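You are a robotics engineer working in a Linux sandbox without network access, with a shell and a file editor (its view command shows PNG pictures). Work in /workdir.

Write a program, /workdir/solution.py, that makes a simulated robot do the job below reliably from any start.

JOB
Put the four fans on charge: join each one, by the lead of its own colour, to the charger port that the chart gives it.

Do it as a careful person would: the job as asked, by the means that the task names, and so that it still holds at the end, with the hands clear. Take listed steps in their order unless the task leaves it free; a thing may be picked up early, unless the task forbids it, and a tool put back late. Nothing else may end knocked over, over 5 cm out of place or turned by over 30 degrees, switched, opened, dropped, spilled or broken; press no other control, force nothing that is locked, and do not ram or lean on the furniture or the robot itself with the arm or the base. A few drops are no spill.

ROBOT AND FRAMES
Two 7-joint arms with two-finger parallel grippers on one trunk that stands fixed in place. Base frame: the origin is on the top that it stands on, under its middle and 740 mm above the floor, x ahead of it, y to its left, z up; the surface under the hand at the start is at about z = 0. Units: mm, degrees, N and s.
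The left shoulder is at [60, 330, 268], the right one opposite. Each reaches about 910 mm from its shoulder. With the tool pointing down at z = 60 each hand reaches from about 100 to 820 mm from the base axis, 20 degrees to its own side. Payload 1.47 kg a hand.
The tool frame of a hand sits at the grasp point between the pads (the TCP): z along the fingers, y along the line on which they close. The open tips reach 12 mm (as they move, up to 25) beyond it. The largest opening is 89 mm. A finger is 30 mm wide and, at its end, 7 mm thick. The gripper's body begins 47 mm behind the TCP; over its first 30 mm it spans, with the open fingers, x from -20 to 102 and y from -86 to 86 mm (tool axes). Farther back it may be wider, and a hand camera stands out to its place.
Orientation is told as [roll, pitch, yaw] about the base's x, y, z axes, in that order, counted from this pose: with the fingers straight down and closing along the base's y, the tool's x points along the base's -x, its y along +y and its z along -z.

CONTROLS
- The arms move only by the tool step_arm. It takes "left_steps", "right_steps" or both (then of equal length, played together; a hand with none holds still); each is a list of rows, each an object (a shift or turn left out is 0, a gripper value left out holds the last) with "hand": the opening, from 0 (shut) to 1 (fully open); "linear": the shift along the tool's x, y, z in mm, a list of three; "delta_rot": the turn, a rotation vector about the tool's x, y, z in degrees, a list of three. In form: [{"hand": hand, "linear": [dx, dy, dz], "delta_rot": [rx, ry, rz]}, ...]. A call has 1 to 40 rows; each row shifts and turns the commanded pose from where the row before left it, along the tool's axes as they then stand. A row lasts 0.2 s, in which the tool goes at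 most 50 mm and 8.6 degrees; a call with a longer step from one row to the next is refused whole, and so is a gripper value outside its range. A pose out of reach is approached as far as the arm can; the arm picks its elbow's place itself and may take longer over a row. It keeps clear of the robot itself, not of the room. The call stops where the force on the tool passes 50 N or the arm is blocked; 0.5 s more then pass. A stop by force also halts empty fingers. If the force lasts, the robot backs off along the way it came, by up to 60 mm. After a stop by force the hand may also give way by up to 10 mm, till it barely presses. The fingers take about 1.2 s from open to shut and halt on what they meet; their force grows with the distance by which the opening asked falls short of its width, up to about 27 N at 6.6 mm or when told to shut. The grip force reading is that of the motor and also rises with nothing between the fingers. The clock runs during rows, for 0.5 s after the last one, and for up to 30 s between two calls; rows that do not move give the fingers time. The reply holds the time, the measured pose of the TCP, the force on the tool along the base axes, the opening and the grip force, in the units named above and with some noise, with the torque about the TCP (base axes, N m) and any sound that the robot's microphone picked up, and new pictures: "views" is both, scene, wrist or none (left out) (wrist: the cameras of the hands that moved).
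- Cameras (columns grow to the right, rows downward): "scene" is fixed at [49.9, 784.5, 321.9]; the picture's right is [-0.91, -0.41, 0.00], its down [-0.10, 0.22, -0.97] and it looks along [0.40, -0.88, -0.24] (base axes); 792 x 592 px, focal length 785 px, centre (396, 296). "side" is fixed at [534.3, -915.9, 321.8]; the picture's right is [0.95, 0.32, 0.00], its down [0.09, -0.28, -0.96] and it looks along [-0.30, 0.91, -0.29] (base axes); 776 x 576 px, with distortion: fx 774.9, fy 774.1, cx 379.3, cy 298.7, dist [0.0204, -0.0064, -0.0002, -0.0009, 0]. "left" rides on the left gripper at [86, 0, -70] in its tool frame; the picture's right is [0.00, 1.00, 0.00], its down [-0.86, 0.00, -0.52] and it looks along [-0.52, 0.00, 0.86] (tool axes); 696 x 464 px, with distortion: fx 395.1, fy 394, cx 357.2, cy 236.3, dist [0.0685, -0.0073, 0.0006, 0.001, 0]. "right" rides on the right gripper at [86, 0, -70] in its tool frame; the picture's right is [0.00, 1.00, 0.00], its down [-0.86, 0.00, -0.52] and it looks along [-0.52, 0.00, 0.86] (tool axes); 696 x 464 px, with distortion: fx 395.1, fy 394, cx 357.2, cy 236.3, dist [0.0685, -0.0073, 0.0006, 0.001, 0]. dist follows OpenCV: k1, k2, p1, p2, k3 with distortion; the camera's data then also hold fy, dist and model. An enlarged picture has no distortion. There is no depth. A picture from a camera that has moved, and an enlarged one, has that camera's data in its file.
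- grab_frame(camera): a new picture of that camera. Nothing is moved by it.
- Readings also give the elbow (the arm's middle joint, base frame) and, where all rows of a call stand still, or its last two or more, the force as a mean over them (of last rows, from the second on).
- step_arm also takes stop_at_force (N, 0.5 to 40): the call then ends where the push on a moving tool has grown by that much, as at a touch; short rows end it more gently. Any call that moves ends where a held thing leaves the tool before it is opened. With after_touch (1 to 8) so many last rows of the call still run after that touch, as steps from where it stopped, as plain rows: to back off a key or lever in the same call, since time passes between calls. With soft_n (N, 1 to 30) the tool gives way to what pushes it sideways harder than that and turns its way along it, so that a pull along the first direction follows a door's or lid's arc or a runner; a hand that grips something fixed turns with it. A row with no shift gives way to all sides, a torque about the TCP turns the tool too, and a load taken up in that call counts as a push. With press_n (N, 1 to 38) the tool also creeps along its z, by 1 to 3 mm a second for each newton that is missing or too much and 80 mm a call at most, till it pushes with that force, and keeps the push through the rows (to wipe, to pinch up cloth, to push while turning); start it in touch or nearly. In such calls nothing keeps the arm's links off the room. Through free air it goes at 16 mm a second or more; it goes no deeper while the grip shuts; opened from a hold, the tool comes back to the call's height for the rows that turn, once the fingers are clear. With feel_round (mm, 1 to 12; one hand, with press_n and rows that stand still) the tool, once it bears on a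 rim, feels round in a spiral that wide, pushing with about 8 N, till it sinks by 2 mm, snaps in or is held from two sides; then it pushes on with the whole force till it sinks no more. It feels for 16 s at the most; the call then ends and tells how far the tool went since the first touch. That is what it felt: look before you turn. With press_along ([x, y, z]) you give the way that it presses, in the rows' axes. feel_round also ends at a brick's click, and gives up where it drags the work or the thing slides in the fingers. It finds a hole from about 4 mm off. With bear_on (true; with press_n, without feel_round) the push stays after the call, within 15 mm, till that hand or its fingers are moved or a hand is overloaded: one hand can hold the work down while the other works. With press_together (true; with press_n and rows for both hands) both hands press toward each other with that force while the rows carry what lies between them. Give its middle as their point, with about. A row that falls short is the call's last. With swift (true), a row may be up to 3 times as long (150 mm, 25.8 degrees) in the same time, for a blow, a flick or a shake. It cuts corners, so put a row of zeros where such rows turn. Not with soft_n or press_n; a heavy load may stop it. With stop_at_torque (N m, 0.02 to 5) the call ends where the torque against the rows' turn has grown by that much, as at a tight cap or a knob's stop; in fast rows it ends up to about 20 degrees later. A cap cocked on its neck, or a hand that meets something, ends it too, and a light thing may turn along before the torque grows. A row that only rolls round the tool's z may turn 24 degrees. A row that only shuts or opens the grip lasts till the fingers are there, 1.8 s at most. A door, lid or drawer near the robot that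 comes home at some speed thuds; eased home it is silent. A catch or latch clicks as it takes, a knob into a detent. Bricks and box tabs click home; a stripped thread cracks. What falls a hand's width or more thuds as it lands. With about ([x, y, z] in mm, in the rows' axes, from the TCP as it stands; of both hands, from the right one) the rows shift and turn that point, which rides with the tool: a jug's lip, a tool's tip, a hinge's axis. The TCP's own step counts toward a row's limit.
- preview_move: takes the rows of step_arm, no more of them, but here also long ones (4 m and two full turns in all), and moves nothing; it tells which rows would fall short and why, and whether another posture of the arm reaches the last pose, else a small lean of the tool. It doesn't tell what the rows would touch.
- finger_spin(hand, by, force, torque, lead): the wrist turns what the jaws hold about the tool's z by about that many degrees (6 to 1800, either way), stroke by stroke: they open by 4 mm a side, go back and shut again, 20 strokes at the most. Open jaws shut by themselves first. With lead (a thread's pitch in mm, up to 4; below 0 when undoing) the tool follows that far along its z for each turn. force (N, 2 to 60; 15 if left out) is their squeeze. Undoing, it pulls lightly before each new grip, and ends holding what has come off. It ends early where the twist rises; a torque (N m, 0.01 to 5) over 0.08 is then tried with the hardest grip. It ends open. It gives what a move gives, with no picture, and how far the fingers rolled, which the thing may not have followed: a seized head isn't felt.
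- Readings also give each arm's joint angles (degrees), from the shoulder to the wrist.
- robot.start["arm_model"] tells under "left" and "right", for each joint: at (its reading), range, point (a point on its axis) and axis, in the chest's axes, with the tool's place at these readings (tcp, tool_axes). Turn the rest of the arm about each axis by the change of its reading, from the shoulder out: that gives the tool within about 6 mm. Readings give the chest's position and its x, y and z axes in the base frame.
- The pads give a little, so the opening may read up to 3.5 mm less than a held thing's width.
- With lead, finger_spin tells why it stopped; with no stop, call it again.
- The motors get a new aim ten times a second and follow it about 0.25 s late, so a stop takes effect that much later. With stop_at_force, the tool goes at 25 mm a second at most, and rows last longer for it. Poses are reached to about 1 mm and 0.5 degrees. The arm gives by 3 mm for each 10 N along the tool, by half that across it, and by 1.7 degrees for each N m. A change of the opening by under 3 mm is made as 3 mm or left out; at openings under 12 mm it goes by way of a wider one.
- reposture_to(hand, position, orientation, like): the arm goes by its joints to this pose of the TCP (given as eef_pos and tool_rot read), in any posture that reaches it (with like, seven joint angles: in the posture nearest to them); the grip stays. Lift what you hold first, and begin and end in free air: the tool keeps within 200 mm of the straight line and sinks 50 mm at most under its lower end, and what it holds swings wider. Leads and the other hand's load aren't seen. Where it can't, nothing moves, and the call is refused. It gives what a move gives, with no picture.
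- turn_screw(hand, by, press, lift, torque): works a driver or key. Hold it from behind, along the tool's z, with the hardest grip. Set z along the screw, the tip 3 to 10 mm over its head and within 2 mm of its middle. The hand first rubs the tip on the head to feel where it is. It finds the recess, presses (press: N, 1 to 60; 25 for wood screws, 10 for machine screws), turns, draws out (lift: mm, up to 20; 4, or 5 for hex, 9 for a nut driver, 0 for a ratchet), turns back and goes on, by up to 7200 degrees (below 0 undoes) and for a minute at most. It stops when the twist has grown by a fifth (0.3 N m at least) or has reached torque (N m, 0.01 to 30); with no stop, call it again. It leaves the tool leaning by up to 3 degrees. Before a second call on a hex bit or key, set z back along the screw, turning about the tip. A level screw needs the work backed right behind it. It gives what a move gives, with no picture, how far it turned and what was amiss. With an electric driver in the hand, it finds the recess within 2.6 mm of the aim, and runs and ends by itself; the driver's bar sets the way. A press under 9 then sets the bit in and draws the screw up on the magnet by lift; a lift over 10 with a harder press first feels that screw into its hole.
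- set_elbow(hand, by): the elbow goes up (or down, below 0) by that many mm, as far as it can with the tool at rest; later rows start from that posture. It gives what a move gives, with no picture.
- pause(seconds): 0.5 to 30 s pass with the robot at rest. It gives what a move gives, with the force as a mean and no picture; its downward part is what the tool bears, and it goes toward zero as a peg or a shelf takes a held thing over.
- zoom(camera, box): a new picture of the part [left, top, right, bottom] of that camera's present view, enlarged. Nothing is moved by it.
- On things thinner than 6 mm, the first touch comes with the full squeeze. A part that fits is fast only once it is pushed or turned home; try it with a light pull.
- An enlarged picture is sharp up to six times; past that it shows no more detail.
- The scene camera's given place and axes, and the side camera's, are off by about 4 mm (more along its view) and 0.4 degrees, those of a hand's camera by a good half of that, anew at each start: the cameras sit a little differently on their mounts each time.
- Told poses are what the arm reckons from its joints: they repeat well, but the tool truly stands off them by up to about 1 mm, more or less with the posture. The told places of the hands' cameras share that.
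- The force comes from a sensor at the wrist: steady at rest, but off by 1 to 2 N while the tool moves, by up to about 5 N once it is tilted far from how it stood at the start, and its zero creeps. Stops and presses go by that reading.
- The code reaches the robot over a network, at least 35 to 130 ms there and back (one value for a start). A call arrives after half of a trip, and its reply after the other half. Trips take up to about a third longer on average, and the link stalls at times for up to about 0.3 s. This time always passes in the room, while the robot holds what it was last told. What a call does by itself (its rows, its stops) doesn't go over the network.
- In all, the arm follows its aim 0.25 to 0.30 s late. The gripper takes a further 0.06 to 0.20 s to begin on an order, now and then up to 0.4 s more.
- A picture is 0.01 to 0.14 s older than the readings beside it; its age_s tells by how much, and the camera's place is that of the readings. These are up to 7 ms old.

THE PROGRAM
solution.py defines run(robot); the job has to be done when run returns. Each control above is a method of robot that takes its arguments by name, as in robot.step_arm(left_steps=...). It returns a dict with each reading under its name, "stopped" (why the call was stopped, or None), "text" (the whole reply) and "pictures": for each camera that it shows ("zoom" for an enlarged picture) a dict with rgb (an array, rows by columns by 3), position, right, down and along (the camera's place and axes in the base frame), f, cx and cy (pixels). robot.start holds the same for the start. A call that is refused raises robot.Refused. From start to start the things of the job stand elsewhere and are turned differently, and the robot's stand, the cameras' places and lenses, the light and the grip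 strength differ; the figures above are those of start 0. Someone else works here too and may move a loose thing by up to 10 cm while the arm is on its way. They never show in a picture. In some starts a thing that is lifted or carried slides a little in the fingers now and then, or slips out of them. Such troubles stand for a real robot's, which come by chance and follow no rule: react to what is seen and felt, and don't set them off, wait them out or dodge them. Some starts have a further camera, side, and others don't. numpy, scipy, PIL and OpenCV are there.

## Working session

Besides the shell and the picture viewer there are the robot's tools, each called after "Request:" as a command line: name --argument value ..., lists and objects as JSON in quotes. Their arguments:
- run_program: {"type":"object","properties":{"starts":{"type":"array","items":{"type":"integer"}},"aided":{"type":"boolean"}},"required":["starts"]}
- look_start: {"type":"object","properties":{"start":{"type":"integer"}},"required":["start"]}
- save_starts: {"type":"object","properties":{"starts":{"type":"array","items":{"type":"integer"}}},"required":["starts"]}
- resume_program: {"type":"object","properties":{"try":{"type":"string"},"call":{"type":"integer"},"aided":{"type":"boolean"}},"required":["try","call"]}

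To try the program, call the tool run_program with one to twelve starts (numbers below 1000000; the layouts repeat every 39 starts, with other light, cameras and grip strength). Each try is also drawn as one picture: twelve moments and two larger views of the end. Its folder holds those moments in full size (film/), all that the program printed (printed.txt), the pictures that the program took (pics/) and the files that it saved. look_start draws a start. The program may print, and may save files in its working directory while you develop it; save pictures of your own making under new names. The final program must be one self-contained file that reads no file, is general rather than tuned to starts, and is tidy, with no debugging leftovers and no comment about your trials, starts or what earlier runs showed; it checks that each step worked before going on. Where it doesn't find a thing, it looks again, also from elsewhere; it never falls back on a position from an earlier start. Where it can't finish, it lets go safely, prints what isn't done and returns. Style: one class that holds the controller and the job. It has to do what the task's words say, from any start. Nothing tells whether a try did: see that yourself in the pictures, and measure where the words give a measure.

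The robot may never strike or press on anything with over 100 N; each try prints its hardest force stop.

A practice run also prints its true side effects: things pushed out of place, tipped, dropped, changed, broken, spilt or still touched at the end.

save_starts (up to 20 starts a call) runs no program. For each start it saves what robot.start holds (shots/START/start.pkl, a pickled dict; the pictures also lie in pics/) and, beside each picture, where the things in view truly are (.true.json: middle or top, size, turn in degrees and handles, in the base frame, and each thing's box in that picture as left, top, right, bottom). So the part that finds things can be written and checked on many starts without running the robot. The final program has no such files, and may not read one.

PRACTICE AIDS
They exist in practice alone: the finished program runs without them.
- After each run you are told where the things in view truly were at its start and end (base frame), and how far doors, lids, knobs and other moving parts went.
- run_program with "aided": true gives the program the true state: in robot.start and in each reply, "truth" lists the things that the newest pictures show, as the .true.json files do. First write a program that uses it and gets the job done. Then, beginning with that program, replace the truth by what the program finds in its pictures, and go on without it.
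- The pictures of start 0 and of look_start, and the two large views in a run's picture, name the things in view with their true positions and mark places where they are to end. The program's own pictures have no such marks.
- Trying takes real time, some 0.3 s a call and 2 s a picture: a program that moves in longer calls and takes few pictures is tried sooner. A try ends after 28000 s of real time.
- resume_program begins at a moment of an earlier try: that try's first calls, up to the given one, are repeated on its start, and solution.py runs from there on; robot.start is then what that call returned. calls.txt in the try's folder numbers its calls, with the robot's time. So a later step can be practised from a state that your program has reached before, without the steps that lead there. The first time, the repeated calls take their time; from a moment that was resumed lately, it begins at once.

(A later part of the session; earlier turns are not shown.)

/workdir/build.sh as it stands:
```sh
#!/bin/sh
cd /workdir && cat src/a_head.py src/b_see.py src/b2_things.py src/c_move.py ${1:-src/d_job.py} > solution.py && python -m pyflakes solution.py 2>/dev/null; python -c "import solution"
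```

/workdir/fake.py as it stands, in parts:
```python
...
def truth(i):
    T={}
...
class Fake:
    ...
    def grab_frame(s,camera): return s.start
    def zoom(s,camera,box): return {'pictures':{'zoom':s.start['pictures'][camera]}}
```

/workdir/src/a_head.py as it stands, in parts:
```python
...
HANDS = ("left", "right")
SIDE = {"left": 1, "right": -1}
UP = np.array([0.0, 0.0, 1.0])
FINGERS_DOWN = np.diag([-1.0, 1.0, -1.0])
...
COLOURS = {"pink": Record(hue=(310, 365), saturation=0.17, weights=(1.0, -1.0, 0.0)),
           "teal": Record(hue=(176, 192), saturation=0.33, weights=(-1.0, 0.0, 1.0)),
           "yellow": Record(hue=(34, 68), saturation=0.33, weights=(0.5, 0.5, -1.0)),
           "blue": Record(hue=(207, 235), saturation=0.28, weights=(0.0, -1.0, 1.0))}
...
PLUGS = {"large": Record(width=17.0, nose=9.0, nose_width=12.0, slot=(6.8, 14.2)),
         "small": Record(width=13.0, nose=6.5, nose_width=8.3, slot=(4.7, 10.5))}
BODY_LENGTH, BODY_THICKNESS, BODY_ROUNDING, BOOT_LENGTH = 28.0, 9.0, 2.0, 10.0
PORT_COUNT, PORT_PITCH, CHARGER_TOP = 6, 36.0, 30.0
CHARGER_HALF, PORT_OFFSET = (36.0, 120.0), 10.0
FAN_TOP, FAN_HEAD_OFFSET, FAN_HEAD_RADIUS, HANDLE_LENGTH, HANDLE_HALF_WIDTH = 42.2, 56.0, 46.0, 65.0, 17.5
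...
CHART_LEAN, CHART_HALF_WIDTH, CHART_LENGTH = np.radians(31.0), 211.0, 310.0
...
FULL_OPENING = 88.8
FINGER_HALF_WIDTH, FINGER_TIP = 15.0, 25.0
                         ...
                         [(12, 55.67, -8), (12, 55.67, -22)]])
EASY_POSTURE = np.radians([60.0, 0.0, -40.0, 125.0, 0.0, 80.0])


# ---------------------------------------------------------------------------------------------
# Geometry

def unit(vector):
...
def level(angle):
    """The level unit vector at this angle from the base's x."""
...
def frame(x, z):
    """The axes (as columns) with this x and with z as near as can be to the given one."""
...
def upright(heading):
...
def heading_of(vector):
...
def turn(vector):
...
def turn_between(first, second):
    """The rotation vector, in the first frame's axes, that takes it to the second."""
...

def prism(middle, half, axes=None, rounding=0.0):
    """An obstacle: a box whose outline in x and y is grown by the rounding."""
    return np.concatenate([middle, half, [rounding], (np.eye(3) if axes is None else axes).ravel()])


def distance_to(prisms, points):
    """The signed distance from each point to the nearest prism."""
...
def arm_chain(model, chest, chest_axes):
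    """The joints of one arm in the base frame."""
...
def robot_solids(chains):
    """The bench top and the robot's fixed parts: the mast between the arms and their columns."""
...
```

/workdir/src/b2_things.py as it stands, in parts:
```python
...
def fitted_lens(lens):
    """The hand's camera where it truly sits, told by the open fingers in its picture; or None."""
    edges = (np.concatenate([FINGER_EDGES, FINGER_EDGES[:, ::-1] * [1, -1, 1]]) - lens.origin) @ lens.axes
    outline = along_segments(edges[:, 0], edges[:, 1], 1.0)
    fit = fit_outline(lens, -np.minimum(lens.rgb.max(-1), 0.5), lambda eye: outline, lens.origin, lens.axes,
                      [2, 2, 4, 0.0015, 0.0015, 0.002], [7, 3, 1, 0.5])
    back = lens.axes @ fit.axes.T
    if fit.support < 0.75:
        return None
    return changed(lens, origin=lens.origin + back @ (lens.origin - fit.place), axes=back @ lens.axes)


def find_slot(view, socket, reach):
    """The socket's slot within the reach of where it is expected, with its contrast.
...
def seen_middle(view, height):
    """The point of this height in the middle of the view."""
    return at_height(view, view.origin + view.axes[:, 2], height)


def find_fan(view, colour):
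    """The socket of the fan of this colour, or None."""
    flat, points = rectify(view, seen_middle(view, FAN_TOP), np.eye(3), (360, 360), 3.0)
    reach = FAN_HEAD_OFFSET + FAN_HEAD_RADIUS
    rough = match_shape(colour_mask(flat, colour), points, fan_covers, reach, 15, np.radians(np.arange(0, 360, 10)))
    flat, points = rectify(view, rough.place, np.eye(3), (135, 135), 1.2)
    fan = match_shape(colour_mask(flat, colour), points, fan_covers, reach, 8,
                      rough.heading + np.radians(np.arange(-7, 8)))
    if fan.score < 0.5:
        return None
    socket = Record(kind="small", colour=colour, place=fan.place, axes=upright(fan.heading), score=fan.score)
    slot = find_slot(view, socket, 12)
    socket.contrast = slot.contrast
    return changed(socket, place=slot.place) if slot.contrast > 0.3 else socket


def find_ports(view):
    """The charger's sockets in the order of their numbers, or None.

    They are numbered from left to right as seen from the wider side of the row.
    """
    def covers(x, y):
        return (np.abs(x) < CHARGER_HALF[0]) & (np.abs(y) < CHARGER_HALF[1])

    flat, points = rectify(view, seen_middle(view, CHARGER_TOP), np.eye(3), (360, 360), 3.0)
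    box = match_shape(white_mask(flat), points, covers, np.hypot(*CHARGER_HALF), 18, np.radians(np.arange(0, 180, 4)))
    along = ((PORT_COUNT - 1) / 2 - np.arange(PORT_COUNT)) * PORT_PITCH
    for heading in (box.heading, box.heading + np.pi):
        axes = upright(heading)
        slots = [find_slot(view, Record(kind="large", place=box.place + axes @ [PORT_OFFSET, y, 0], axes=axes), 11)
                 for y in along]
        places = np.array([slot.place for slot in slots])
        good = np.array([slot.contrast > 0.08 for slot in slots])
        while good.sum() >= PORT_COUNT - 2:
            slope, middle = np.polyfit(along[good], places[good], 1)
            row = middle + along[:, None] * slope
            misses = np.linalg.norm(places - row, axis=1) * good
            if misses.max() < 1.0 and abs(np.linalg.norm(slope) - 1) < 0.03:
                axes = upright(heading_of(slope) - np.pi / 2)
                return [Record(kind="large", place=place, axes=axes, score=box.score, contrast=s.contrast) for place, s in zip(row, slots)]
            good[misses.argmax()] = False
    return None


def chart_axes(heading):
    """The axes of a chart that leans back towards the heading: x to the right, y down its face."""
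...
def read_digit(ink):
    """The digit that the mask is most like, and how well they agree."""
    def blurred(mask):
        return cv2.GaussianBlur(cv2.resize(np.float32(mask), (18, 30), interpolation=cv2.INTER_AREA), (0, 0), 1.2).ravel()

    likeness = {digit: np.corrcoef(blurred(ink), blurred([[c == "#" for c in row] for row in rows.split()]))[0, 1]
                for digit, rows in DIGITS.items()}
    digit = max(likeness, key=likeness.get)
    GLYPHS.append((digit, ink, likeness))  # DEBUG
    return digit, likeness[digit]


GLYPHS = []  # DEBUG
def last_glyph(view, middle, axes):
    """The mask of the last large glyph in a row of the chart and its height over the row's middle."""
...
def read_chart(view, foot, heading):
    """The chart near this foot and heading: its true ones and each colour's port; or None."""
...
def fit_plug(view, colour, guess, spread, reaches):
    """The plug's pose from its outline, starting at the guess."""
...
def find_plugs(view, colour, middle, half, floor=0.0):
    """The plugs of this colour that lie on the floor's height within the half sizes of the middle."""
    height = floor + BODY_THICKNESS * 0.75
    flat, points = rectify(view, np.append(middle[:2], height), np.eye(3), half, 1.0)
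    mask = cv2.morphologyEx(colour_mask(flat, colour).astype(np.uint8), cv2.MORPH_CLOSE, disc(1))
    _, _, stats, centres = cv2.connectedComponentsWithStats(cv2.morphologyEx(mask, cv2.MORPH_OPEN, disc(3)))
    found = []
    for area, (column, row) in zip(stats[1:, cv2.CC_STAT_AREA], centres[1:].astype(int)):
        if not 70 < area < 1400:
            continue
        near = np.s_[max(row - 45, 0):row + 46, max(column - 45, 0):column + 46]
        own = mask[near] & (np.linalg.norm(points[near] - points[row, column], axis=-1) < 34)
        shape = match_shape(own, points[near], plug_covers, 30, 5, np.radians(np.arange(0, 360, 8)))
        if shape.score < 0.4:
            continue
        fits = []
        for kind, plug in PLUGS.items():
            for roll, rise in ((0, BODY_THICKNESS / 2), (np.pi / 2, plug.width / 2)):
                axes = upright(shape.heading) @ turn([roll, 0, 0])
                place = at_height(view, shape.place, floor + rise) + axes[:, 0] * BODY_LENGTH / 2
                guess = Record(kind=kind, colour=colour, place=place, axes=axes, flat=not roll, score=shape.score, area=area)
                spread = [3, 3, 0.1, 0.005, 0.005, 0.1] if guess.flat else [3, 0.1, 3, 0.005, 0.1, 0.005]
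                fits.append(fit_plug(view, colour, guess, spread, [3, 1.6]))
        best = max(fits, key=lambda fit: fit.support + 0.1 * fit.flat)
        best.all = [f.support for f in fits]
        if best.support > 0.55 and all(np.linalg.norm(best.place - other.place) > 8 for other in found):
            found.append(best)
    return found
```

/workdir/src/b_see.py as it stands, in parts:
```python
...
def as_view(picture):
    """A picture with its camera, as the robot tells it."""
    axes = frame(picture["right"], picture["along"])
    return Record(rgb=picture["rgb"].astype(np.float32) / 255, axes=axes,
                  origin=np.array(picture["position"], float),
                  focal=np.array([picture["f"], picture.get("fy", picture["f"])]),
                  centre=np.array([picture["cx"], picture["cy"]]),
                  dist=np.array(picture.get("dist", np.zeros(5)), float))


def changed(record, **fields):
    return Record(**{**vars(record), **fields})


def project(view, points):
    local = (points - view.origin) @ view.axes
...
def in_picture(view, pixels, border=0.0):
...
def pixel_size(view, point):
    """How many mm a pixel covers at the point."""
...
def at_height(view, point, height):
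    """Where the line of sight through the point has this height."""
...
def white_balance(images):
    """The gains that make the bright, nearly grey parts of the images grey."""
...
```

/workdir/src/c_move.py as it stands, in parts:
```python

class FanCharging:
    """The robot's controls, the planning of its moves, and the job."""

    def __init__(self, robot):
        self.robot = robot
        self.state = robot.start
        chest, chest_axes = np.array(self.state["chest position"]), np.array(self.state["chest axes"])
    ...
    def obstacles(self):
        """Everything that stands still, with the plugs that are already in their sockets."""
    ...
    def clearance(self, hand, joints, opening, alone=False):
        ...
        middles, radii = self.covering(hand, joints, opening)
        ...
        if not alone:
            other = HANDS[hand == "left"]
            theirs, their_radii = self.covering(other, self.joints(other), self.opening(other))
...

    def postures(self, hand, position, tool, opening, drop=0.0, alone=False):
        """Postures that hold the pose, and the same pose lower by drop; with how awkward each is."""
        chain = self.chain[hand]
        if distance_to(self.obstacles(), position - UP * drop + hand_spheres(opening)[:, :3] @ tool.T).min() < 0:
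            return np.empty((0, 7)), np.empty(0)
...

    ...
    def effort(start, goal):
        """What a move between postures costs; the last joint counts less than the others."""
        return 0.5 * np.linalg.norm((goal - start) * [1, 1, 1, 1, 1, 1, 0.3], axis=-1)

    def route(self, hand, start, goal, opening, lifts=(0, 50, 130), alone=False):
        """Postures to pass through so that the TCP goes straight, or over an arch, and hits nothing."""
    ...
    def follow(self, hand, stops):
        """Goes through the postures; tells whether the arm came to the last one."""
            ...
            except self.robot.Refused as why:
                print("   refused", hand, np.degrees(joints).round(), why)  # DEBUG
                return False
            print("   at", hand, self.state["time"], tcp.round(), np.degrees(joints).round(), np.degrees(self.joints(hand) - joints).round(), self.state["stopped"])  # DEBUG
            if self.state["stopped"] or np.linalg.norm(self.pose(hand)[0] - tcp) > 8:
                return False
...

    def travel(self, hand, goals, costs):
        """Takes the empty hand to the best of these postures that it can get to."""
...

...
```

View /workdir/v/o.png

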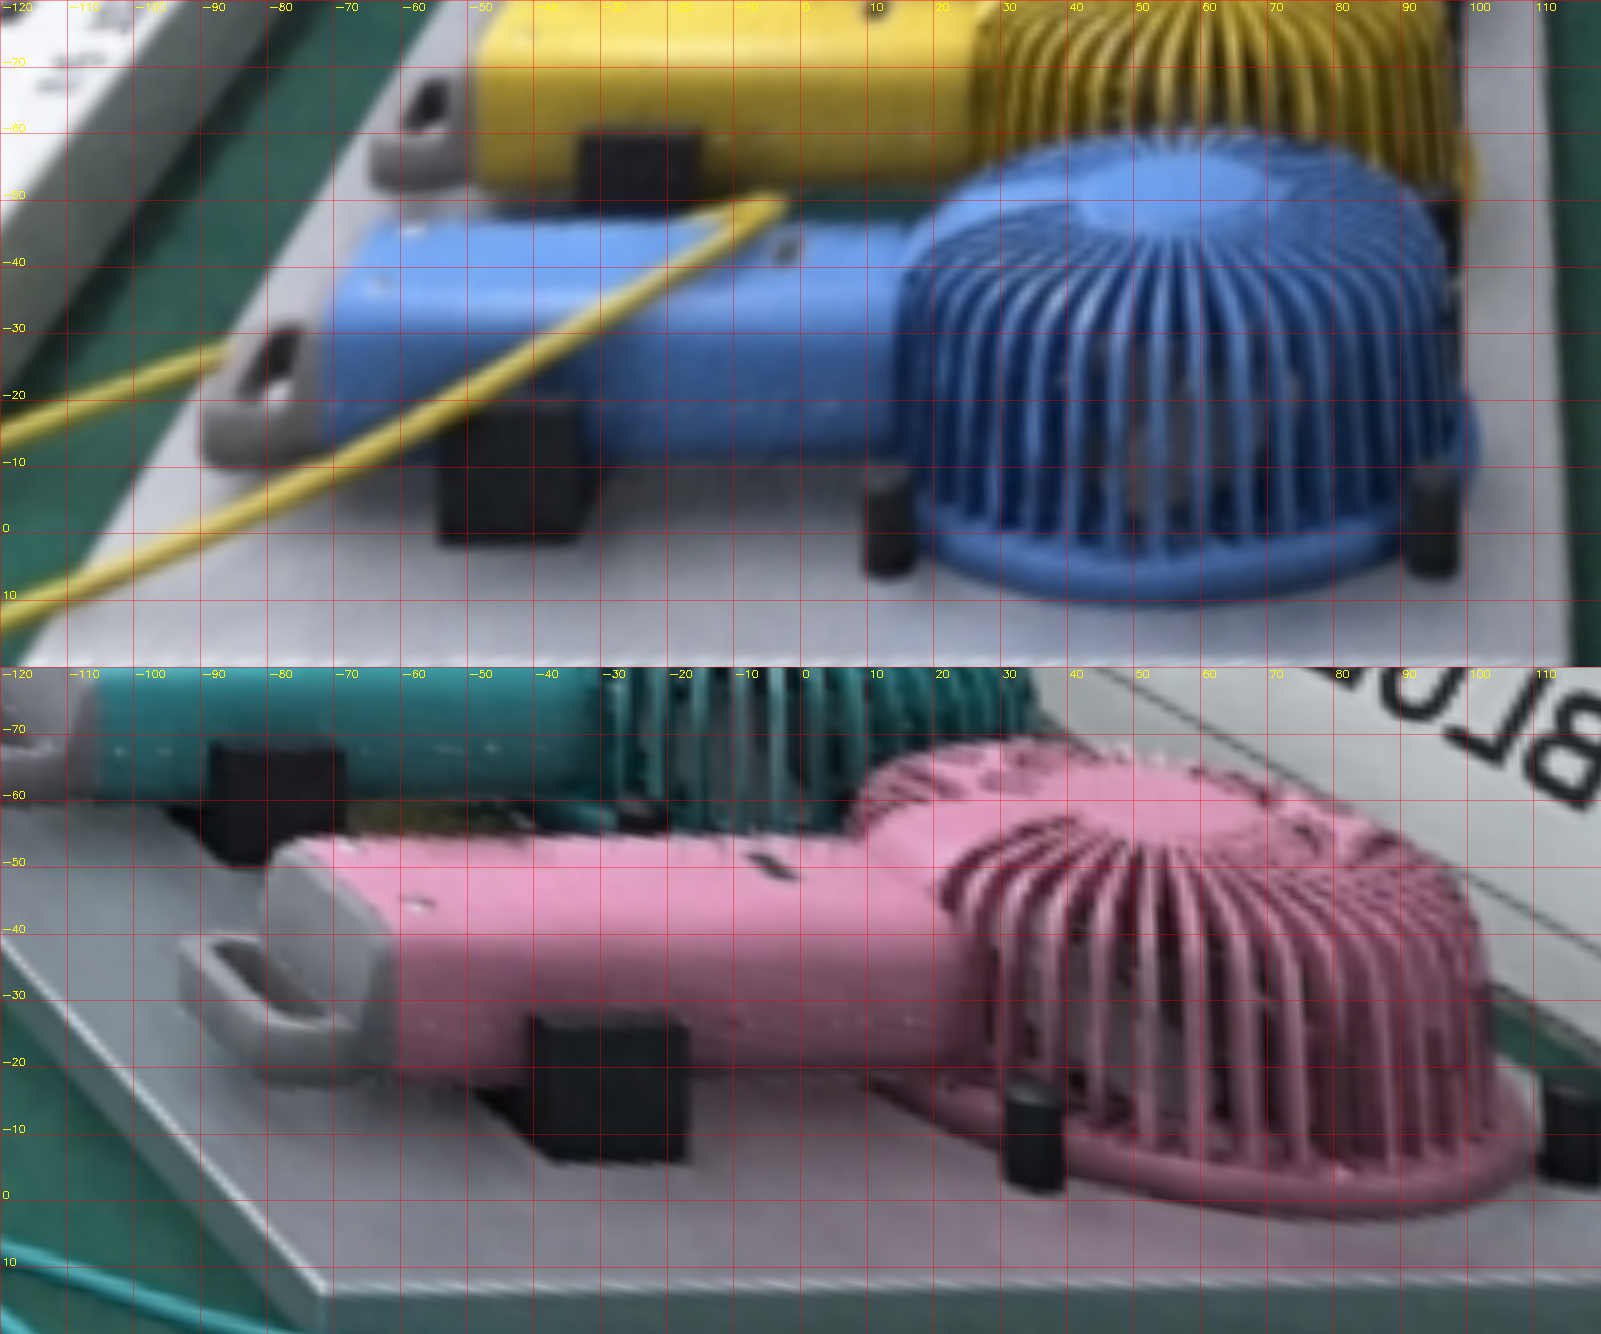

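```bash
cd /workdir && python - <<'E'
s=open('src/a_head.py').read()
s=s.replace('''EASY_POSTURE =''','''# How far the fingers slant down to a lying plug, and how high the hand hovers over its work.
TILTS = np.radians([30.0, 35.0, 40.0, 45.0])
PICK_HOVER, SOCKET_HOVER = 70.0, 95.0
EASY_POSTURE =''')
s=s.replace('''def prism(middle''','''def compose(outer, inner):
    """The pose inner, given in the frame of the pose outer, in the frame that outer is given in."""
    return changed(inner, place=outer.place + outer.axes @ inner.place, axes=outer.axes @ inner.axes)


def inverted(pose):
    return Record(place=-pose.place @ pose.axes, axes=pose.axes.T)


def changed(record, **fields):
    return Record(**{**vars(record), **fields})


def prism(middle''')
open('src/a_head.py','w').write(s)
s=open('src/b_see.py').read()
s=s.replace('''def changed(record, **fields):
    return Record(**{**vars(record), **fields})


''','')
s=s.replace("view.origin","view.place").replace("origin=np.array(picture","place=np.array(picture")
open('src/b_see.py','w').write(s)
s=open('src/b2_things.py').read()
s=s.replace("view.origin","view.place").replace("lens.origin","lens.place").replace("origin=lens","place=lens")
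a=s.index("    if fan.score < 0.5:");b=s.index("\n\ndef find_ports")
s=s[:a]+'''    if fan.score < 0.75:
        return None
    socket = Record(kind="small", colour=colour, place=fan.place, axes=upright(fan.heading))
    slot = find_slot(view, socket, 10)
    return changed(socket, place=slot.place) if slot.contrast > 0.3 else socket
'''+s[b:]
s=s.replace('''[Record(kind="large", place=place, axes=axes, score=box.score, contrast=s.contrast) for place, s in zip(row, slots)]''','''[Record(kind="large", place=place, axes=axes) for place in row]''')
s=s.replace("    GLYPHS.append((digit, ink, likeness))  # DEBUG\n","").replace("GLYPHS = []  # DEBUG\n","")
a=s.index("        fits = []\n")
s=s[:a]+'''        fits = []
        for kind, plug in PLUGS.items():
            for roll, rise in ((0, BODY_THICKNESS / 2), (np.pi / 2, plug.width / 2)):
                axes = upright(shape.heading) @ turn([roll, 0, 0])
                place = at_height(view, shape.place, floor + rise) + axes[:, 0] * BODY_LENGTH / 2
                guess = Record(kind=kind, colour=colour, place=place, axes=axes, flat=not roll)
                spread = [3, 3, 0.1, 0.005, 0.005, 0.1] if guess.flat else [3, 0.1, 3, 0.005, 0.1, 0.005]
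                if guess.flat or pixel_size(view, place) < 0.7:
                    fits.append(fit_plug(view, colour, guess, spread, [3, 1.6, 1.0]))
        best = max(fits, key=lambda fit: fit.support + 0.1 * fit.flat)
        best.all = np.array([f.support for f in fits])  # DEBUG
        ends = project(view, best.place - np.outer([0, BODY_LENGTH], best.axes[:, 0]))
        if (best.support > 0.5 and in_picture(view, ends, 6 / pixel_size(view, best.place)).all()
                and all(np.linalg.norm(best.place - other.place) > 8 for other in found)):
            found.append(best)
    return found
'''
open('src/b2_things.py','w').write(s)
s=open('dv.py').read().replace('origin=','place=').replace('.origin','.place'); open('dv.py','w').write(s)

s=open('src/c_move.py').read()
a=s.index("class FanCharging");b=s.index("    # -----------------------------------------------------------------------------------------\n    # Planning")
s='''

def grip_at(tilt):
    """The tool's pose in the frame of a plug that it holds with its fingers at this slant.

    The fingers' lower corner stays just off the bench, and their upper corner just short of the
    plug's front face.
    """
    sin, cos = np.sin(tilt), np.cos(tilt)
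    axes = frame([sin, 0, cos], [cos, 0, -sin])
    corner = np.array([-2 * FINGER_HALF_WIDTH * sin - 2.0, 0, 1.0 - BODY_THICKNESS / 2])
    return Record(place=corner + axes @ [FINGER_HALF_WIDTH, 0, -FINGER_TIP], axes=axes)


def seated_in(socket, way):
    """The pose of a plug that is home in the socket, with its face turned one way or the other."""
    return Record(place=socket.place, axes=frame(-UP, way * socket.axes[:, 0]))


def raised(pose, height):
    return changed(pose, place=pose.place + UP * height)


import time  # DEBUG
def log(*things):  # DEBUG
    np.set_printoptions(precision=2, suppress=True, linewidth=200)  # DEBUG
    with open("log.txt", "a") as file:  # DEBUG
        print(*[round(float(t), 2) if isinstance(t, (float, np.floating)) else t for t in things], file=file)  # DEBUG
class FanCharging:
    """The robot's controls, the planning of its moves, and the job."""

    def __init__(self, robot):
        self.robot = robot
        self.state = robot.start
        self.calls = 0  # DEBUG
        chest, chest_axes = np.array(self.state["chest position"]), np.array(self.state["chest axes"])
        self.chain = {h: arm_chain(self.state["arm_model"][h], chest, chest_axes) for h in HANDS}
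        self.lens = {h: self.in_tool(h, as_view(self.state["pictures"][h])) for h in HANDS}
        self.mount = {h: Record(place=np.zeros(3), axes=np.eye(3)) for h in HANDS}
        self.gains = {h: np.ones(3, np.float32) for h in HANDS}
        self.solids = robot_solids(self.chain.values())
        self.solids += [prism(picture["position"], [40, 40, 40])
                        for name, picture in self.state["pictures"].items() if name not in HANDS]
        self.furniture = [prism([550, 0, 0], [400, 450, 210])]
        self.random = np.random.default_rng(0)
        self.sockets = {}
        self.seated = set()
        self.last_seen = {}

    # -----------------------------------------------------------------------------------------
    # Readings and controls

    def act(self, control, **arguments):
        self.state = getattr(self.robot, control)(**arguments)
        self.calls += 1  # DEBUG
        heard = [line for line in self.state["text"].split("\\n") if "heard" in line]  # DEBUG
        if heard or self.state["stopped"]: log("      #", self.calls, control, heard, str(self.state["stopped"])[:150])  # DEBUG
        return self.state

    def pose(self, hand):
        angles = Rotation.from_euler("xyz", self.state[f"{hand}_tool_rot"], degrees=True)
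        return Record(place=np.array(self.state[f"{hand}_eef_pos"]), axes=angles.as_matrix() @ FINGERS_DOWN)

    def joints(self, hand):
        return np.radians(self.state[f"{hand}_joint angles"])

    def force(self, hand):
        return np.array(self.state[f"{hand}_force"])

    def opening(self, hand):
        return self.state[f"{hand}_grip_width"]

    def in_tool(self, hand, pose):
        return compose(inverted(self.pose(hand)), pose)

    def set_opening(self, hand, width):
        self.act("step_arm", **{f"{hand}_steps": [{"hand": float(np.clip(width / FULL_OPENING, 0, 1))}]})

    def glide(self, hand, goal, step=30.0, still=0, **options):
        """Moves the tool along a straight line; tells why it was stopped, if it was."""
        now = self.pose(hand)
        shift, twist = goal.place - now.place, turn_between(now.axes, goal.axes)
        count = int(np.clip(np.ceil(max(np.linalg.norm(shift) / step, np.linalg.norm(twist) / 0.12)), 1, 40 - still))
        rows = [{"linear": (shift @ now.axes @ turn(twist * i / count) / count).tolist(),
                 "delta_rot": np.degrees(twist / count).tolist()} for i in range(count)]
        return self.act("step_arm", **{f"{hand}_steps": rows + [{}] * still}, **options)["stopped"]

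    def lift(self, hand, height, step=30.0):
        return self.glide(hand, raised(self.pose(hand), height), step)

    def rest(self):
        self.act("pause", seconds=0.5)

    def corrected(self, hand, picture):
        """The picture as a view, with its true colours and its camera's true place."""
        view = as_view(picture)
        self.calls += 1  # DEBUG
        told = self.in_tool(hand, view)  # DEBUG
        log("      pic", self.calls, hand, told.place, np.degrees(turn_between(frame([0, 1, 0], [-0.5172, 0, 0.8559]), told.axes)))  # DEBUG
        true = compose(view, self.mount[hand])
        return changed(view, rgb=view.rgb * self.gains[hand], place=true.place, axes=true.axes)

    def picture(self, hand):
        return self.corrected(hand, self.robot.grab_frame(camera=hand)["pictures"][hand])

    def close_up(self, hand, point, radius):
        """An enlarged picture of what lies within the radius of the point."""
        camera = compose(self.pose(hand), self.lens[hand])
        size = np.array(camera.rgb.shape[1::-1])
        half = size * np.clip(radius / pixel_size(camera, point) / size[1], 1 / 12, 1 / 2)
        middle = np.clip(project(camera, point), half, size - half)
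        box = np.round(np.concatenate([middle - half, middle + half])).astype(int).tolist()
        return self.corrected(hand, self.robot.zoom(camera=hand, box=box)["pictures"]["zoom"])

'''+s[b:]
s=s.replace('''    def postures(self, hand, position, tool, opening, drop=0.0, alone=False):
        """Postures that hold the pose, and the same pose lower by drop; with how awkward each is."""
        chain = self.chain[hand]
''','''    def postures(self, hand, pose, opening, drop=0.0, alone=False):
        """Postures that hold the pose, and the same pose lower by drop; with how awkward each is."""
        chain, position, tool = self.chain[hand], pose.place, pose.axes
''')
s=s.replace("return 0.5 * np.linalg.norm((goal - start) * [1, 1, 1, 1, 1, 1, 0.3], axis=-1)","return 0.25 * np.linalg.norm(goal - start, axis=-1)")
s=s.replace('''"""What a move between postures costs; the last joint counts less than the others."""''','''"""What a move between postures costs."""''')
s=s.replace('print("   refused"','log("   refused"').replace('''print("   at", hand, self.state["time"], tcp.round(), np.degrees(joints).round(), np.degrees(self.joints(hand) - joints).round(), self.state["stopped"])''','''log("      at", self.calls, hand, self.state["time"], tcp.round(), np.degrees(joints).round(), np.abs(np.degrees(self.joints(hand) - joints)).max().round(), self.force(hand))''')
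s=s.replace("self.pose(hand)[0] - tcp","self.pose(hand).place - tcp")
a=s.index("    def travel(")
s=s[:a]+'''    def travel(self, hand, goals, costs, by_home=True):
        """Takes the hand to the best of these postures that it can get to, if need be by its home."""
        failures = 0
        for index in np.argsort(costs + self.effort(self.joints(hand), goals))[:16]:
            stops = self.route(hand, self.joints(hand), goals[index], self.opening(hand))
            if stops is not None:
                if self.follow(hand, stops):
                    return True
                failures += 1
                if failures == 3:
                    break
        return bool(by_home and len(goals) and self.go_home(hand) and self.travel(hand, goals, costs, False))

    def go_home(self, hand):
        """Takes the hand out of the way, up at its own side."""
        home = Record(place=np.array([300.0, SIDE[hand] * 440, 330]), axes=FINGERS_DOWN)
        if np.linalg.norm(self.pose(hand).place - home.place) < 10:
            return True
        for rise in (0, 60, 60):
            if rise:
                self.lift(hand, rise)
            found = [self.postures(hand, changed(home, axes=turn(UP * angle) @ home.axes), FULL_OPENING)
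                     for angle in np.radians([0, 90, 180, 270])]
            if self.travel(hand, *(np.concatenate(part) for part in zip(*found)), by_home=False):
                return True
        return False

    def look_at(self, hand, point, distance, headings=(0.0,), slant=0.0):
        """Brings the hand's camera to face the point from above; gives its picture, or None.

        A heading is the way from the camera towards the fingers; slant tips the view that way.
        """
        found = []
        for heading in headings:
            along = level(heading) * np.sin(slant) - UP * np.cos(slant)
            camera = Record(place=point - distance * along, axes=frame(np.cross(UP, level(heading)), along))
            found.append(self.postures(hand, compose(camera, inverted(self.lens[hand])), FULL_OPENING + 20))
        if not self.travel(hand, *(np.concatenate(part) for part in zip(*found))):
            return None
        self.rest()
        return self.picture(hand)
'''
open('src/c_move.py','w').write(s)
E
cat > src/d_job.py <<'E'

    # -----------------------------------------------------------------------------------------
    # Getting to know the bench

    def calibrate(self, hand):
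        """Finds the camera's colour cast and its true place on the hand."""
        images = [self.lens[hand].rgb]
        for x, y in ((330, 400), (250, 480), (350, 250)):
            view = self.look_at(hand, np.array([x, SIDE[hand] * y, 0.0]), 450)
            if view is None:
                continue
            images.append(view.rgb)
            told = changed(self.in_tool(hand, view), rgb=np.max(images, 0))
            lens = fitted_lens(told)
            if lens is not None:
                self.lens[hand], self.mount[hand] = lens, compose(inverted(told), lens)
                self.gains[hand] = white_balance(images)
                log("mount", hand, self.mount[hand].place, np.degrees(turn_between(np.eye(3), self.mount[hand].axes)), self.gains[hand])  # DEBUG
                return
        raise Setback(f"the {hand} camera's place could not be checked")

    def survey(self):
        """Finds the fans, the charger and the chart, and so the socket of each plug."""
        fans, ports, chart = {}, None, None
        for x, y in ((450, 90), (450, -90), (340, 90), (340, -90), (530, 200), (530, -200), (400, 260), (400, -260)):
            hand = HANDS[y < 0]
            self.go_home(other_hand(hand))
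            view = self.look_at(hand, np.array([x, y, 0.0]), 480)
            if view is not None:
                ports = ports or find_ports(view)
                fans = {colour: fans.get(colour) or find_fan(view, colour) for colour in COLOURS}
                log("survey", x, y, ports and ports[0].place, {c: f and f.place for c, f in fans.items()})  # DEBUG
                if ports and all(fans.values()):
                    break
        else:
            raise Setback("the charger and the four fans were not all found")
        row = np.array([fan.place for fan in fans.values()])
        heading = heading_of(sum(fan.axes[:, 0] for fan in fans.values()))
        for back, aside, slant in ((135, 0, 58), (135, 90, 50), (135, -90, 50), (220, 0, 58), (135, 0, 40)):
            foot = row.mean(0) * [1, 1, 0] + upright(heading) @ [back, aside, 0]
            view = self.look_at(hand, foot - chart_axes(heading)[:, 1] * 190, 440, [heading], np.radians(slant))
            chart = view and read_chart(view, foot, heading)
            log("chart", chart)  # DEBUG
            if chart:
                break
        else:
            raise Setback("the chart could not be read")
        for colour, fan in fans.items():
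            self.sockets[colour, "small"] = fan
            self.sockets[colour, "large"] = changed(ports[chart.ports[colour] - 1], colour=colour)
        self.furniture = furniture_solids(fans.values(), ports, chart)

    def on_bench(self, plug):
        """Whether a plug can lie there: clear of the furniture and of the robot."""
        middle = plug.place - plug.axes[:, 0] * BODY_LENGTH / 2
        return distance_to(self.obstacles()[1:], middle) > 3

    def search(self, key):
        """Looks over the bench from one place after another until it sees the plug."""
        colour, kind = key
        side = np.sign(self.sockets[colour, "small"].place[1] - np.mean([s.place[1] for s in self.sockets.values()]))
        spots = [(x, y * sign) for sign in (side, -side)
                 for x, y in ((330, 330), (190, 170), (190, 480), (520, 400), (330, 90))]
        if key in self.last_seen:
            spots.insert(0, np.maximum(self.last_seen[key].place[:2] + [60, 0], [190, -np.inf]))
        for x, y in spots:
            hand = HANDS[int(y < 0)]
            self.go_home(other_hand(hand))
            view = self.look_at(hand, np.array([x, y, 0.0]), 400, np.radians([0, 25, -25]))
            if view is None:
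                continue
            for seen in COLOURS:
                for plug in filter(self.on_bench, find_plugs(view, seen, seen_middle(view, 0), (380, 400))):
                    log("   seen", plug.colour, plug.kind, plug.place, np.degrees(heading_of(plug.axes[:, 0])), plug.all)  # DEBUG
                    self.last_seen[seen, plug.kind] = changed(plug, time=self.state["time"])
            if key in self.last_seen and self.last_seen[key].time == self.state["time"]:
                return self.last_seen[key]
        raise Setback("it was not found")

    # -----------------------------------------------------------------------------------------
    # Picking a plug up

    def seat_postures(self, hand, socket, grip, alone=False):
        """Postures from which the held plug can go straight down into the socket."""
        found = []
        for way in (1, -1):
            goal = raised(compose(seated_in(socket, way), grip), SOCKET_HOVER)
            joints, costs = self.postures(hand, goal, PLUGS[socket.kind].width + 4, SOCKET_HOVER, alone)
            found.append((joints, costs + WAY_COST[socket.kind, way]))
        return [np.concatenate(part) for part in zip(*found)]

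    def pick_plans(self, plug, socket):
        """Hands, slants and postures that pick the plug and can take it to the socket; best first."""
        options = []
        for hand in HANDS:
            for tilt in TILTS:
                grip = grip_at(tilt)
                picks, pick_costs = self.postures(hand, raised(compose(plug, grip), PICK_HOVER),
                                                  PLUGS[plug.kind].width + 14, PICK_HOVER, alone=True)
                if not len(picks):
                    continue
                seats, seat_costs = self.seat_postures(hand, socket, grip, alone=True)
                costs = (pick_costs[:, None] + seat_costs + self.effort(picks[:, None], seats)
                         + 2 * abs(tilt - TILTS[1]) + max(0, -SIDE[hand] * plug.place[1]) / 200)
                for pick in np.argsort(costs.min(1, initial=np.inf))[:6 if len(seats) else 0]:
                    seat = costs[pick].argmin()
                    options.append((costs[pick, seat], hand, tilt, picks[pick], seats[seat]))
        log("   options", len(options))  # DEBUG
        for cost, hand, tilt, pick, seat in sorted(options, key=lambda option: option[0])[:40]:
            if self.route(hand, pick, seat, PLUGS[plug.kind].width, alone=True) is not None:
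                log("   plan", hand, np.degrees(tilt), cost, np.degrees(pick).round(), np.degrees(seat).round())  # DEBUG
                yield hand, tilt, pick

    def look_again(self, hand, plug):
        """The plug as it lies now, seen from close by; None if it is not there any more."""
        self.rest()
        middle = plug.place - plug.axes[:, 0] * BODY_LENGTH / 2
        view = self.close_up(hand, middle, 36)
        for seen in find_plugs(view, plug.colour, middle, (50, 50)):
            log("   close", seen.kind, seen.flat, seen.place, np.degrees(heading_of(seen.axes[:, 0])), seen.all)  # DEBUG
            self.last_seen[seen.colour, seen.kind] = changed(seen, time=self.state["time"])
            if (seen.kind == plug.kind and seen.flat and np.linalg.norm(seen.place - plug.place) < 12
                    and seen.axes[:, 0] @ plug.axes[:, 0] > 0.97):
                return seen
        return None

    def pick(self, key):
        """Takes the plug from the bench; tells the hand that holds it and its pose in the tool."""
        plug, width = self.search(key), PLUGS[key[1]].width
        for hand, tilt, posture in self.pick_plans(plug, self.sockets[key]):
            self.go_home(other_hand(hand))
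            self.set_opening(hand, width + 12)
            if self.travel(hand, posture[None], np.zeros(1)):
                break
        else:
            raise Setback("no hand can take it where it lies")
        plug = self.look_again(hand, plug)
        if plug is None:
            raise Setback("it had been moved")
        grasp = compose(changed(plug, axes=upright(heading_of(plug.axes[:, 0]))), grip_at(tilt))
        self.glide(hand, raised(grasp, 14))
        self.glide(hand, raised(grasp, 5), step=5)
        log("   over", self.pose(hand).place - grasp.place, self.force(hand))  # DEBUG
        self.glide(hand, raised(grasp, -4), step=1, stop_at_force=4)
        touch = self.pose(hand).place[2] - grasp.place[2]
        log("   touch", self.pose(hand).place - grasp.place, self.force(hand))  # DEBUG
        if touch > 1.5:
            self.lift(hand, PICK_HOVER)
            raise Setback("something lay under the fingers")
        self.lift(hand, 1.5)
        log("   up", self.pose(hand).place - grasp.place, self.force(hand))  # DEBUG
        self.set_opening(hand, 0)
        log("   shut", self.pose(hand).place - grasp.place, self.force(hand), self.opening(hand))  # DEBUG
        if abs(self.opening(hand) - width) > 2:
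            self.set_opening(hand, width + 12)
            self.lift(hand, PICK_HOVER)
            raise Setback("the fingers did not close on it")
        held = changed(plug, **vars(inverted(grip_at(tilt))))
        log("   expect", compose(inverted(held), self.in_tool(hand, raised(plug, touch + 1.2))).place)  # DEBUG
        self.in_fingers(hand, held)
        self.lift(hand, PICK_HOVER, step=20)
        self.in_fingers(hand, held)
        return hand, held

    def in_fingers(self, hand, held):
        """The held plug's pose in the tool, measured anew."""
        guess = compose(self.pose(hand), held)
        view = self.close_up(hand, guess.place - guess.axes[:, 0] * BODY_LENGTH / 2, 26)
        fit = fit_plug(view, held.colour, guess, [3, 0.5, 3, 0.01, 0.1, 0.01], [3, 1.5, 0.8, 0.6])
        now = self.in_tool(hand, fit)
        log("   held", compose(inverted(held), now).place, np.degrees(turn_between(held.axes, now.axes)), fit.support, self.opening(hand))  # DEBUG
        fit = fit_plug(view, held.colour, guess, [3, 0.5, 0.05, 0.002, 0.002, 0.005], [3, 1.5, 0.8, 0.6])
        now = self.in_tool(hand, fit)
        log("   tight", compose(inverted(held), now).place, np.degrees(turn_between(held.axes, now.axes)), fit.support)  # DEBUG
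        return now

    # -----------------------------------------------------------------------------------------
    # Putting it in

    def sight(self, hand, socket):
        """The line of sight to the socket's slot from where the hand is."""
        view = self.close_up(hand, socket.place, 18)
        slot = find_slot(view, socket, 6)
        log("   slot", slot.place, np.degrees(heading_of(slot.axes[:, 0])), slot.contrast)  # DEBUG
        return changed(slot, ray=unit(slot.place - view.place))

    def insert(self, key, hand, held):
        socket = self.sockets[key]
        if not self.travel(hand, *self.seat_postures(hand, socket, inverted(held)), by_home=False):
            raise Setback("its socket could not be reached")
        way = np.sign((self.pose(hand).axes @ held.axes[:, 2]) @ socket.axes[:, 0])
        self.glide(hand, raised(compose(seated_in(socket, way), inverted(held)), SOCKET_HOVER), still=2)
        sights = [self.sight(hand, socket)]
        socket = changed(socket, place=sights[0].place, axes=sights[0].axes)
        self.glide(hand, raised(compose(seated_in(socket, way), inverted(held)), 40), still=2)
        sights.append(self.sight(hand, socket))
        across = [np.eye(3) - np.outer(s.ray, s.ray) for s in sights] + [np.outer(UP, UP) * (0.12 / 0.6) ** 2]
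        place = np.linalg.solve(sum(across), sum(a @ s.place for a, s in zip(across, sights + [socket])))
        socket = changed(socket, place=place, axes=sights[-1].axes)
        log("   socket", way, place)  # DEBUG
        held = self.in_fingers(hand, held)
        home = compose(seated_in(socket, way), inverted(held))
        self.glide(hand, raised(home, 22), step=10)
        self.glide(hand, raised(home, 13), step=5)
        log("   over", self.pose(hand).place - home.place, np.degrees(turn_between(home.axes, self.pose(hand).axes)), self.force(hand))  # DEBUG
        self.glide(hand, raised(home, -8), step=1, stop_at_force=20)
        snapped = "snap" in self.state["text"]
        log("   pushed", self.pose(hand).place - home.place, np.degrees(turn_between(home.axes, self.pose(hand).axes)), self.force(hand), snapped)  # DEBUG
        if not snapped:
            self.picture(hand)
            self.lift(hand, 10, step=5)
            self.glide(hand, raised(home, 11), step=5)
            self.act("step_arm", **{f"{hand}_steps": [{}] * 5}, press_n=22, feel_round=4, press_along=held.axes[:, 0].tolist())
            snapped = "snap" in self.state["text"]
            log("   felt", self.pose(hand).place - home.place, self.force(hand), snapped, [l for l in self.state["text"].split("\n") if not l.startswith(("left", "right", "chest", "time"))])  # DEBUG
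        self.lift(hand, max(self.force(hand)[2] - 3, 0) * 0.25, step=3)
        log("   eased", self.pose(hand).place - home.place, self.force(hand))  # DEBUG
        self.set_opening(hand, PLUGS[key[1]].width + 9)
        now = self.pose(hand)
        self.glide(hand, changed(now, place=now.place - now.axes[:, 2] * 20 + UP * 10), step=15)
        self.lift(hand, SOCKET_HOVER)
        self.picture(hand)
        if not snapped:
            raise Setback("it did not snap in")
        self.seated.add(key)

    # -----------------------------------------------------------------------------------------
    # The job

    def run(self):
        for hand in HANDS:
            self.calibrate(hand)
        self.survey()
        middle = np.mean([socket.place for socket in self.sockets.values()], 0)
        order = sorted(self.sockets, key=lambda key: (key[1], -abs(self.sockets[key].place[1] - middle[1])))
        for key in order:
            for _ in range(2):
                log("==", key, self.calls, self.state["time"], time.process_time())  # DEBUG
                try:
                    self.insert(key, *self.pick(key))
                    break
                except Setback as why:
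                    log("SETBACK", key, why)  # DEBUG
                    print(key, why)
        for hand in HANDS:
            self.go_home(hand)
        print(len(self.seated), "seated")


def run(robot):
    FanCharging(robot).run()
E
python - <<'E'
s=open('/workdir/src/c_move.py').read()
s=s.replace('''import time  # DEBUG''','''def other_hand(hand):
    return HANDS[hand == "left"]


def furniture_solids(fans, ports, chart):
    """The fans on their tray, the charger, and the chart with all that lies behind it."""
    def standing(thing, x, half, top, rounding=0.0):
        middle = (thing.place + thing.axes[:, 0] * x) * [1, 1, 0]
        return prism(middle, [*half, top], thing.axes, rounding)

    solids = []
    for fan in fans:
        solids += [standing(fan, 9, (107, 62), 10), standing(fan, -33, (53, HANDLE_HALF_WIDTH), FAN_TOP),
                   standing(fan, -40, (12, 32), 30)]
        solids += [standing(fan, 58.5, (0, 0), top, radius) for radius, top in ((46, 42), (36, 48), (28, 52))]
    charger = changed(ports[0], place=np.mean([port.place for port in ports], 0))
    solids += [standing(charger, -PORT_OFFSET, CHARGER_HALF, CHARGER_TOP), standing(charger, -PORT_OFFSET, (12, 143), 6)]
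    axes = chart_axes(chart.heading)
    solids += [prism(chart.foot + axes @ [0, -CHART_LENGTH / 2, 150], [CHART_HALF_WIDTH, CHART_LENGTH / 2, 150], axes),
               standing(Record(place=chart.foot, axes=upright(chart.heading)), 330, (100, 2000), 2000)]
    return solids


WAY_COST = {("large", 1): 0, ("large", -1): 0, ("small", 1): 0, ("small", -1): 0}


class Setback(Exception):
    """A step did not work."""


import time  # DEBUG''').replace('other = HANDS[hand == "left"]','other = other_hand(hand)')
open('/workdir/src/c_move.py','w').write(s)
E
./build.sh && cat > m14.py <<'E'
from dv import *
import time,os
def world(s):
    j=S.FanCharging(Fake(s)); T=truth(s)
    k,f=[(k,T[f'{c} hand fan']['centre']) for k,c in enumerate(S.COLOURS) if f'{c} hand fan' in T][0]; x0,yc=f[0]-10,f[1]-159+106*k
    R=S.Record
    fans={c:R(kind='small',colour=c,place=np.array([x0,yc+159-106*k,42.2]),axes=np.eye(3)) for k,c in enumerate(S.COLOURS)}
    ports=[R(kind='large',place=np.array([x0-160,yc+90-36*k,30.]),axes=np.eye(3)) for k in range(6)]
    for c,n in zip(S.COLOURS,(2,1,6,4)): j.sockets[c,'small']=fans[c]; j.sockets[c,'large']=S.changed(ports[n-1],colour=c)
    j.furniture=S.furniture_solids(fans.values(),ports,R(foot=np.array([x0+131,yc,0.]),heading=0.))
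    P={}
    for c in S.COLOURS:
        for kind in S.PLUGS:
            t=T.get(f'{kind} {c} plug')
            if t:
                ax=S.upright(np.radians(t['yaw']-90)); P[c,kind]=R(kind=kind,colour=c,flat=True,axes=ax,place=np.array(t['centre'][:2]+[4.5])+ax[:,0]*15)
    return j,P,x0,yc
if __name__=='__main__':
  S.log=lambda *a:None
  for s in range(29):
    j,P,x0,yc=world(s); o=''; t=time.time()
    for key in [('teal','large'),('yellow','large'),('pink','large'),('blue','large'),('pink','small'),('blue','small'),('teal','small'),('yellow','small')]:
        if key in P:
            pl=next(j.pick_plans(P[key],j.sockets[key]),None)
            if pl:
                ways=''
                for w in (1,-1):
                    g=S.raised(S.compose(S.seated_in(j.sockets[key],w),S.grip_at(pl[1])),95); q,c=j.postures(pl[0],g,17,95,True); ways+=f'{c.min():.1f}/' if len(q) else '-/'
                o+=f' {pl[0][0]}{np.degrees(pl[1]):.0f} {ways}'
            else: o+=f' NONE{key}{P[key].place[:2].round()}'
        j.seated.add(key)
    print(s,x0,yc,o,round(time.time()-t),flush=True)
E
timeout 550 python m14.py
```

```text
0 432.0 -50.0  l40 0.2/0.5/ r40 0.1/-/ l35 0.2/0.3/ r35 0.1/1.1/ l35 0.2/0.5/ r35 0.2/1.3/ NONE('teal', 'small')[181. 102.] r45 -/0.5/ 12
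1 432.0 50.0  l35 0.1/-/ r35 0.1/0.5/ l35 0.1/2.8/ r35 0.2/0.3/ l35 0.2/1.3/ r35 0.2/0.5/ l30 -/0.5/ r35 0.3/0.6/ 15
2 432.0 50.0  l35 0.1/-/ r40 0.2/0.5/ l35 0.1/2.8/ r35 0.2/0.3/ l35 0.2/1.3/ r35 0.2/0.5/ l30 -/0.5/ r35 0.3/0.8/ 11
3 432.0 50.0  l35 0.1/-/ r35 0.1/0.5/ l35 0.1/2.8/ r35 0.2/0.3/ l35 0.2/1.3/ r30 -/0.5/ l35 0.3/-/ r35 0.3/0.6/ 12
4 432.0 50.0  l35 0.1/-/ r45 -/0.6/ l35 0.1/2.8/ r35 0.2/0.3/ l35 0.2/1.3/ r35 0.2/0.5/ l35 0.3/-/ r45 -/0.4/ 11
5 382.0 -100.0  l35 0.2/-/ r35 0.1/-/ l35 0.2/-/ r35 0.1/-/ l35 0.2/0.5/ r35 0.1/-/ l35 0.3/-/ r35 0.2/1.9/ 10
6 432.0 50.0  l35 0.1/-/ r35 0.1/0.5/ l35 0.1/2.8/ r35 0.2/0.3/ l35 0.2/1.3/ r35 0.2/0.5/ l35 0.3/-/ r35 0.3/0.6/ 14
7 432.0 50.0  l35 0.1/-/ r35 0.1/0.5/ l35 0.1/2.9/ r35 0.2/0.3/ l35 0.2/1.4/ r35 0.2/0.5/ l30 -/0.5/ r35 0.3/0.6/ 18
8 432.0 -50.0  l40 0.2/0.5/ r40 0.1/-/ l35 0.2/0.3/ r35 0.1/1.1/ l35 0.2/0.5/ r35 0.2/1.3/ NONE('teal', 'small')[242. 150.] r35 0.3/0.6/ 14
9 432.0 100.0  l35 0.1/-/ r35 0.2/0.3/ l35 0.1/-/ r35 0.2/0.3/ l35 0.2/2.2/ r35 0.3/0.5/ l35 0.2/-/ r35 0.4/0.4/ 14
10 382.0 -100.0  l35 0.2/-/ r35 0.1/-/ l35 0.2/-/ r35 0.1/-/ l35 0.2/0.5/ r35 0.1/-/ l40 0.3/-/ r35 0.2/1.9/ 16
11 432.0 -50.0  l40 0.2/0.5/ r40 0.1/-/ l35 0.2/0.3/ r35 0.1/1.1/ l35 0.2/0.5/ r35 0.2/1.3/ NONE('teal', 'small')[208. 125.] r35 0.2/0.5/ 14
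12 432.0 100.0  l35 0.1/-/ r35 0.2/0.3/ l35 0.1/-/ r35 0.2/0.3/ l35 0.2/2.2/ r35 0.3/0.5/ l35 0.2/-/ r35 0.4/0.4/ 19
13 382.0 0.0  l35 0.1/2.5/ r35 0.1/2.5/ l35 0.1/1.0/ r35 0.1/-/ l35 0.1/2.1/ r35 0.1/2.1/ l30 -/0.5/ r35 0.2/0.6/ 15
14 432.0 -50.0  l35 0.1/0.5/ r35 0.1/-/ l30 0.1/0.5/ r35 0.1/1.1/ l35 0.2/0.5/ r35 0.2/1.3/ NONE('teal', 'small')[178. 142.] r35 0.3/0.5/ 20
15 432.0 0.0  l35 0.1/2.0/ r35 0.1/2.1/ l35 0.1/0.8/ r35 0.1/0.4/ l35 0.2/0.7/ r35 0.2/0.7/ l35 0.3/-/ r35 0.3/0.5/ 17
16 282.0 -50.0  l30 0.2/-/ r35 0.5/-/ l35 0.2/-/ r35 0.2/-/ l35 0.1/2.9/ r35 0.1/-/ l35 0.2/-/ l45 -/0.3/ 16
17 432.0 -50.0  l35 0.1/0.5/ r35 0.1/-/ l35 0.2/0.3/ r35 0.1/1.1/ l35 0.2/0.5/ r35 0.2/1.3/ NONE('teal', 'small')[234. 194.] r35 0.3/0.5/ 18
18 432.0 50.0  l35 0.1/-/ r35 0.1/0.5/ l35 0.1/2.8/ r35 0.2/0.3/ l35 0.2/1.4/ r35 0.2/0.5/ l35 0.3/-/ r35 0.3/0.6/ 16
19 432.0 50.0  l35 0.1/-/ r35 0.1/0.5/ l35 0.1/2.8/ r35 0.2/0.3/ l35 0.2/1.4/ r35 0.2/0.5/ NONE('teal', 'small')[269. 295.] r35 0.3/0.6/ 17
20 432.0 0.0  l35 0.1/2.1/ r40 0.1/2.3/ l35 0.1/0.8/ r35 0.1/0.4/ l35 0.2/0.8/ r35 0.2/1.0/ l35 0.3/-/ r40 0.3/0.5/ 16
21 332.0 50.0  r45 -/0.4/ r30 0.2/-/ NONE('pink', 'large')[ 51. 462.] r35 0.2/-/ NONE('pink', 'small')[ 48. 415.] r35 0.1/1.7/ l40 0.2/-/ r35 0.2/0.5/ 20
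22 432.0 -50.0  l35 0.1/0.5/ r35 0.1/-/ l35 0.2/0.3/ r35 0.1/1.1/ l35 0.2/0.5/ r35 0.2/1.3/ l30 -/0.5/ r35 0.3/0.5/ 18
23 432.0 150.0  l35 0.1/-/ r35 0.2/0.3/ l35 0.1/-/ r35 0.3/0.3/ l35 0.2/3.0/ r35 0.3/0.6/ NONE('teal', 'small')[368. 419.] r35 0.5/0.4/ 12
24 432.0 -100.0  l35 0.2/0.3/ r35 0.1/-/ l35 0.2/0.3/ r35 0.1/-/ l35 0.3/0.5/ r35 0.2/2.2/ l35 0.4/-/ r35 0.2/0.6/ 14
25 432.0 0.0  l35 0.1/2.0/ r40 0.1/2.3/ l35 0.1/0.8/ r35 0.1/0.4/ l35 0.2/0.7/ r35 0.2/0.7/ l30 -/0.4/ r35 0.3/0.5/ 17
26 432.0 50.0  l35 0.1/-/ r35 0.1/0.5/ l35 0.1/2.8/ r35 0.2/0.3/ l35 0.2/1.3/ r35 0.2/0.5/ l35 0.3/-/ r35 0.3/0.6/ 15
27 432.0 50.0  l35 0.1/-/ r35 0.1/0.5/ l35 0.1/2.8/ r35 0.2/0.3/ l35 0.2/1.3/ r35 0.2/0.5/ l35 0.3/-/ r35 0.3/0.8/ 12
28 432.0 50.0  l35 0.1/-/ r35 0.1/0.5/ l35 0.1/2.8/ r35 0.2/0.3/ l35 0.2/1.3/ r35 0.2/0.5/ l35 0.3/-/ r35 0.3/0.7/ 16
```

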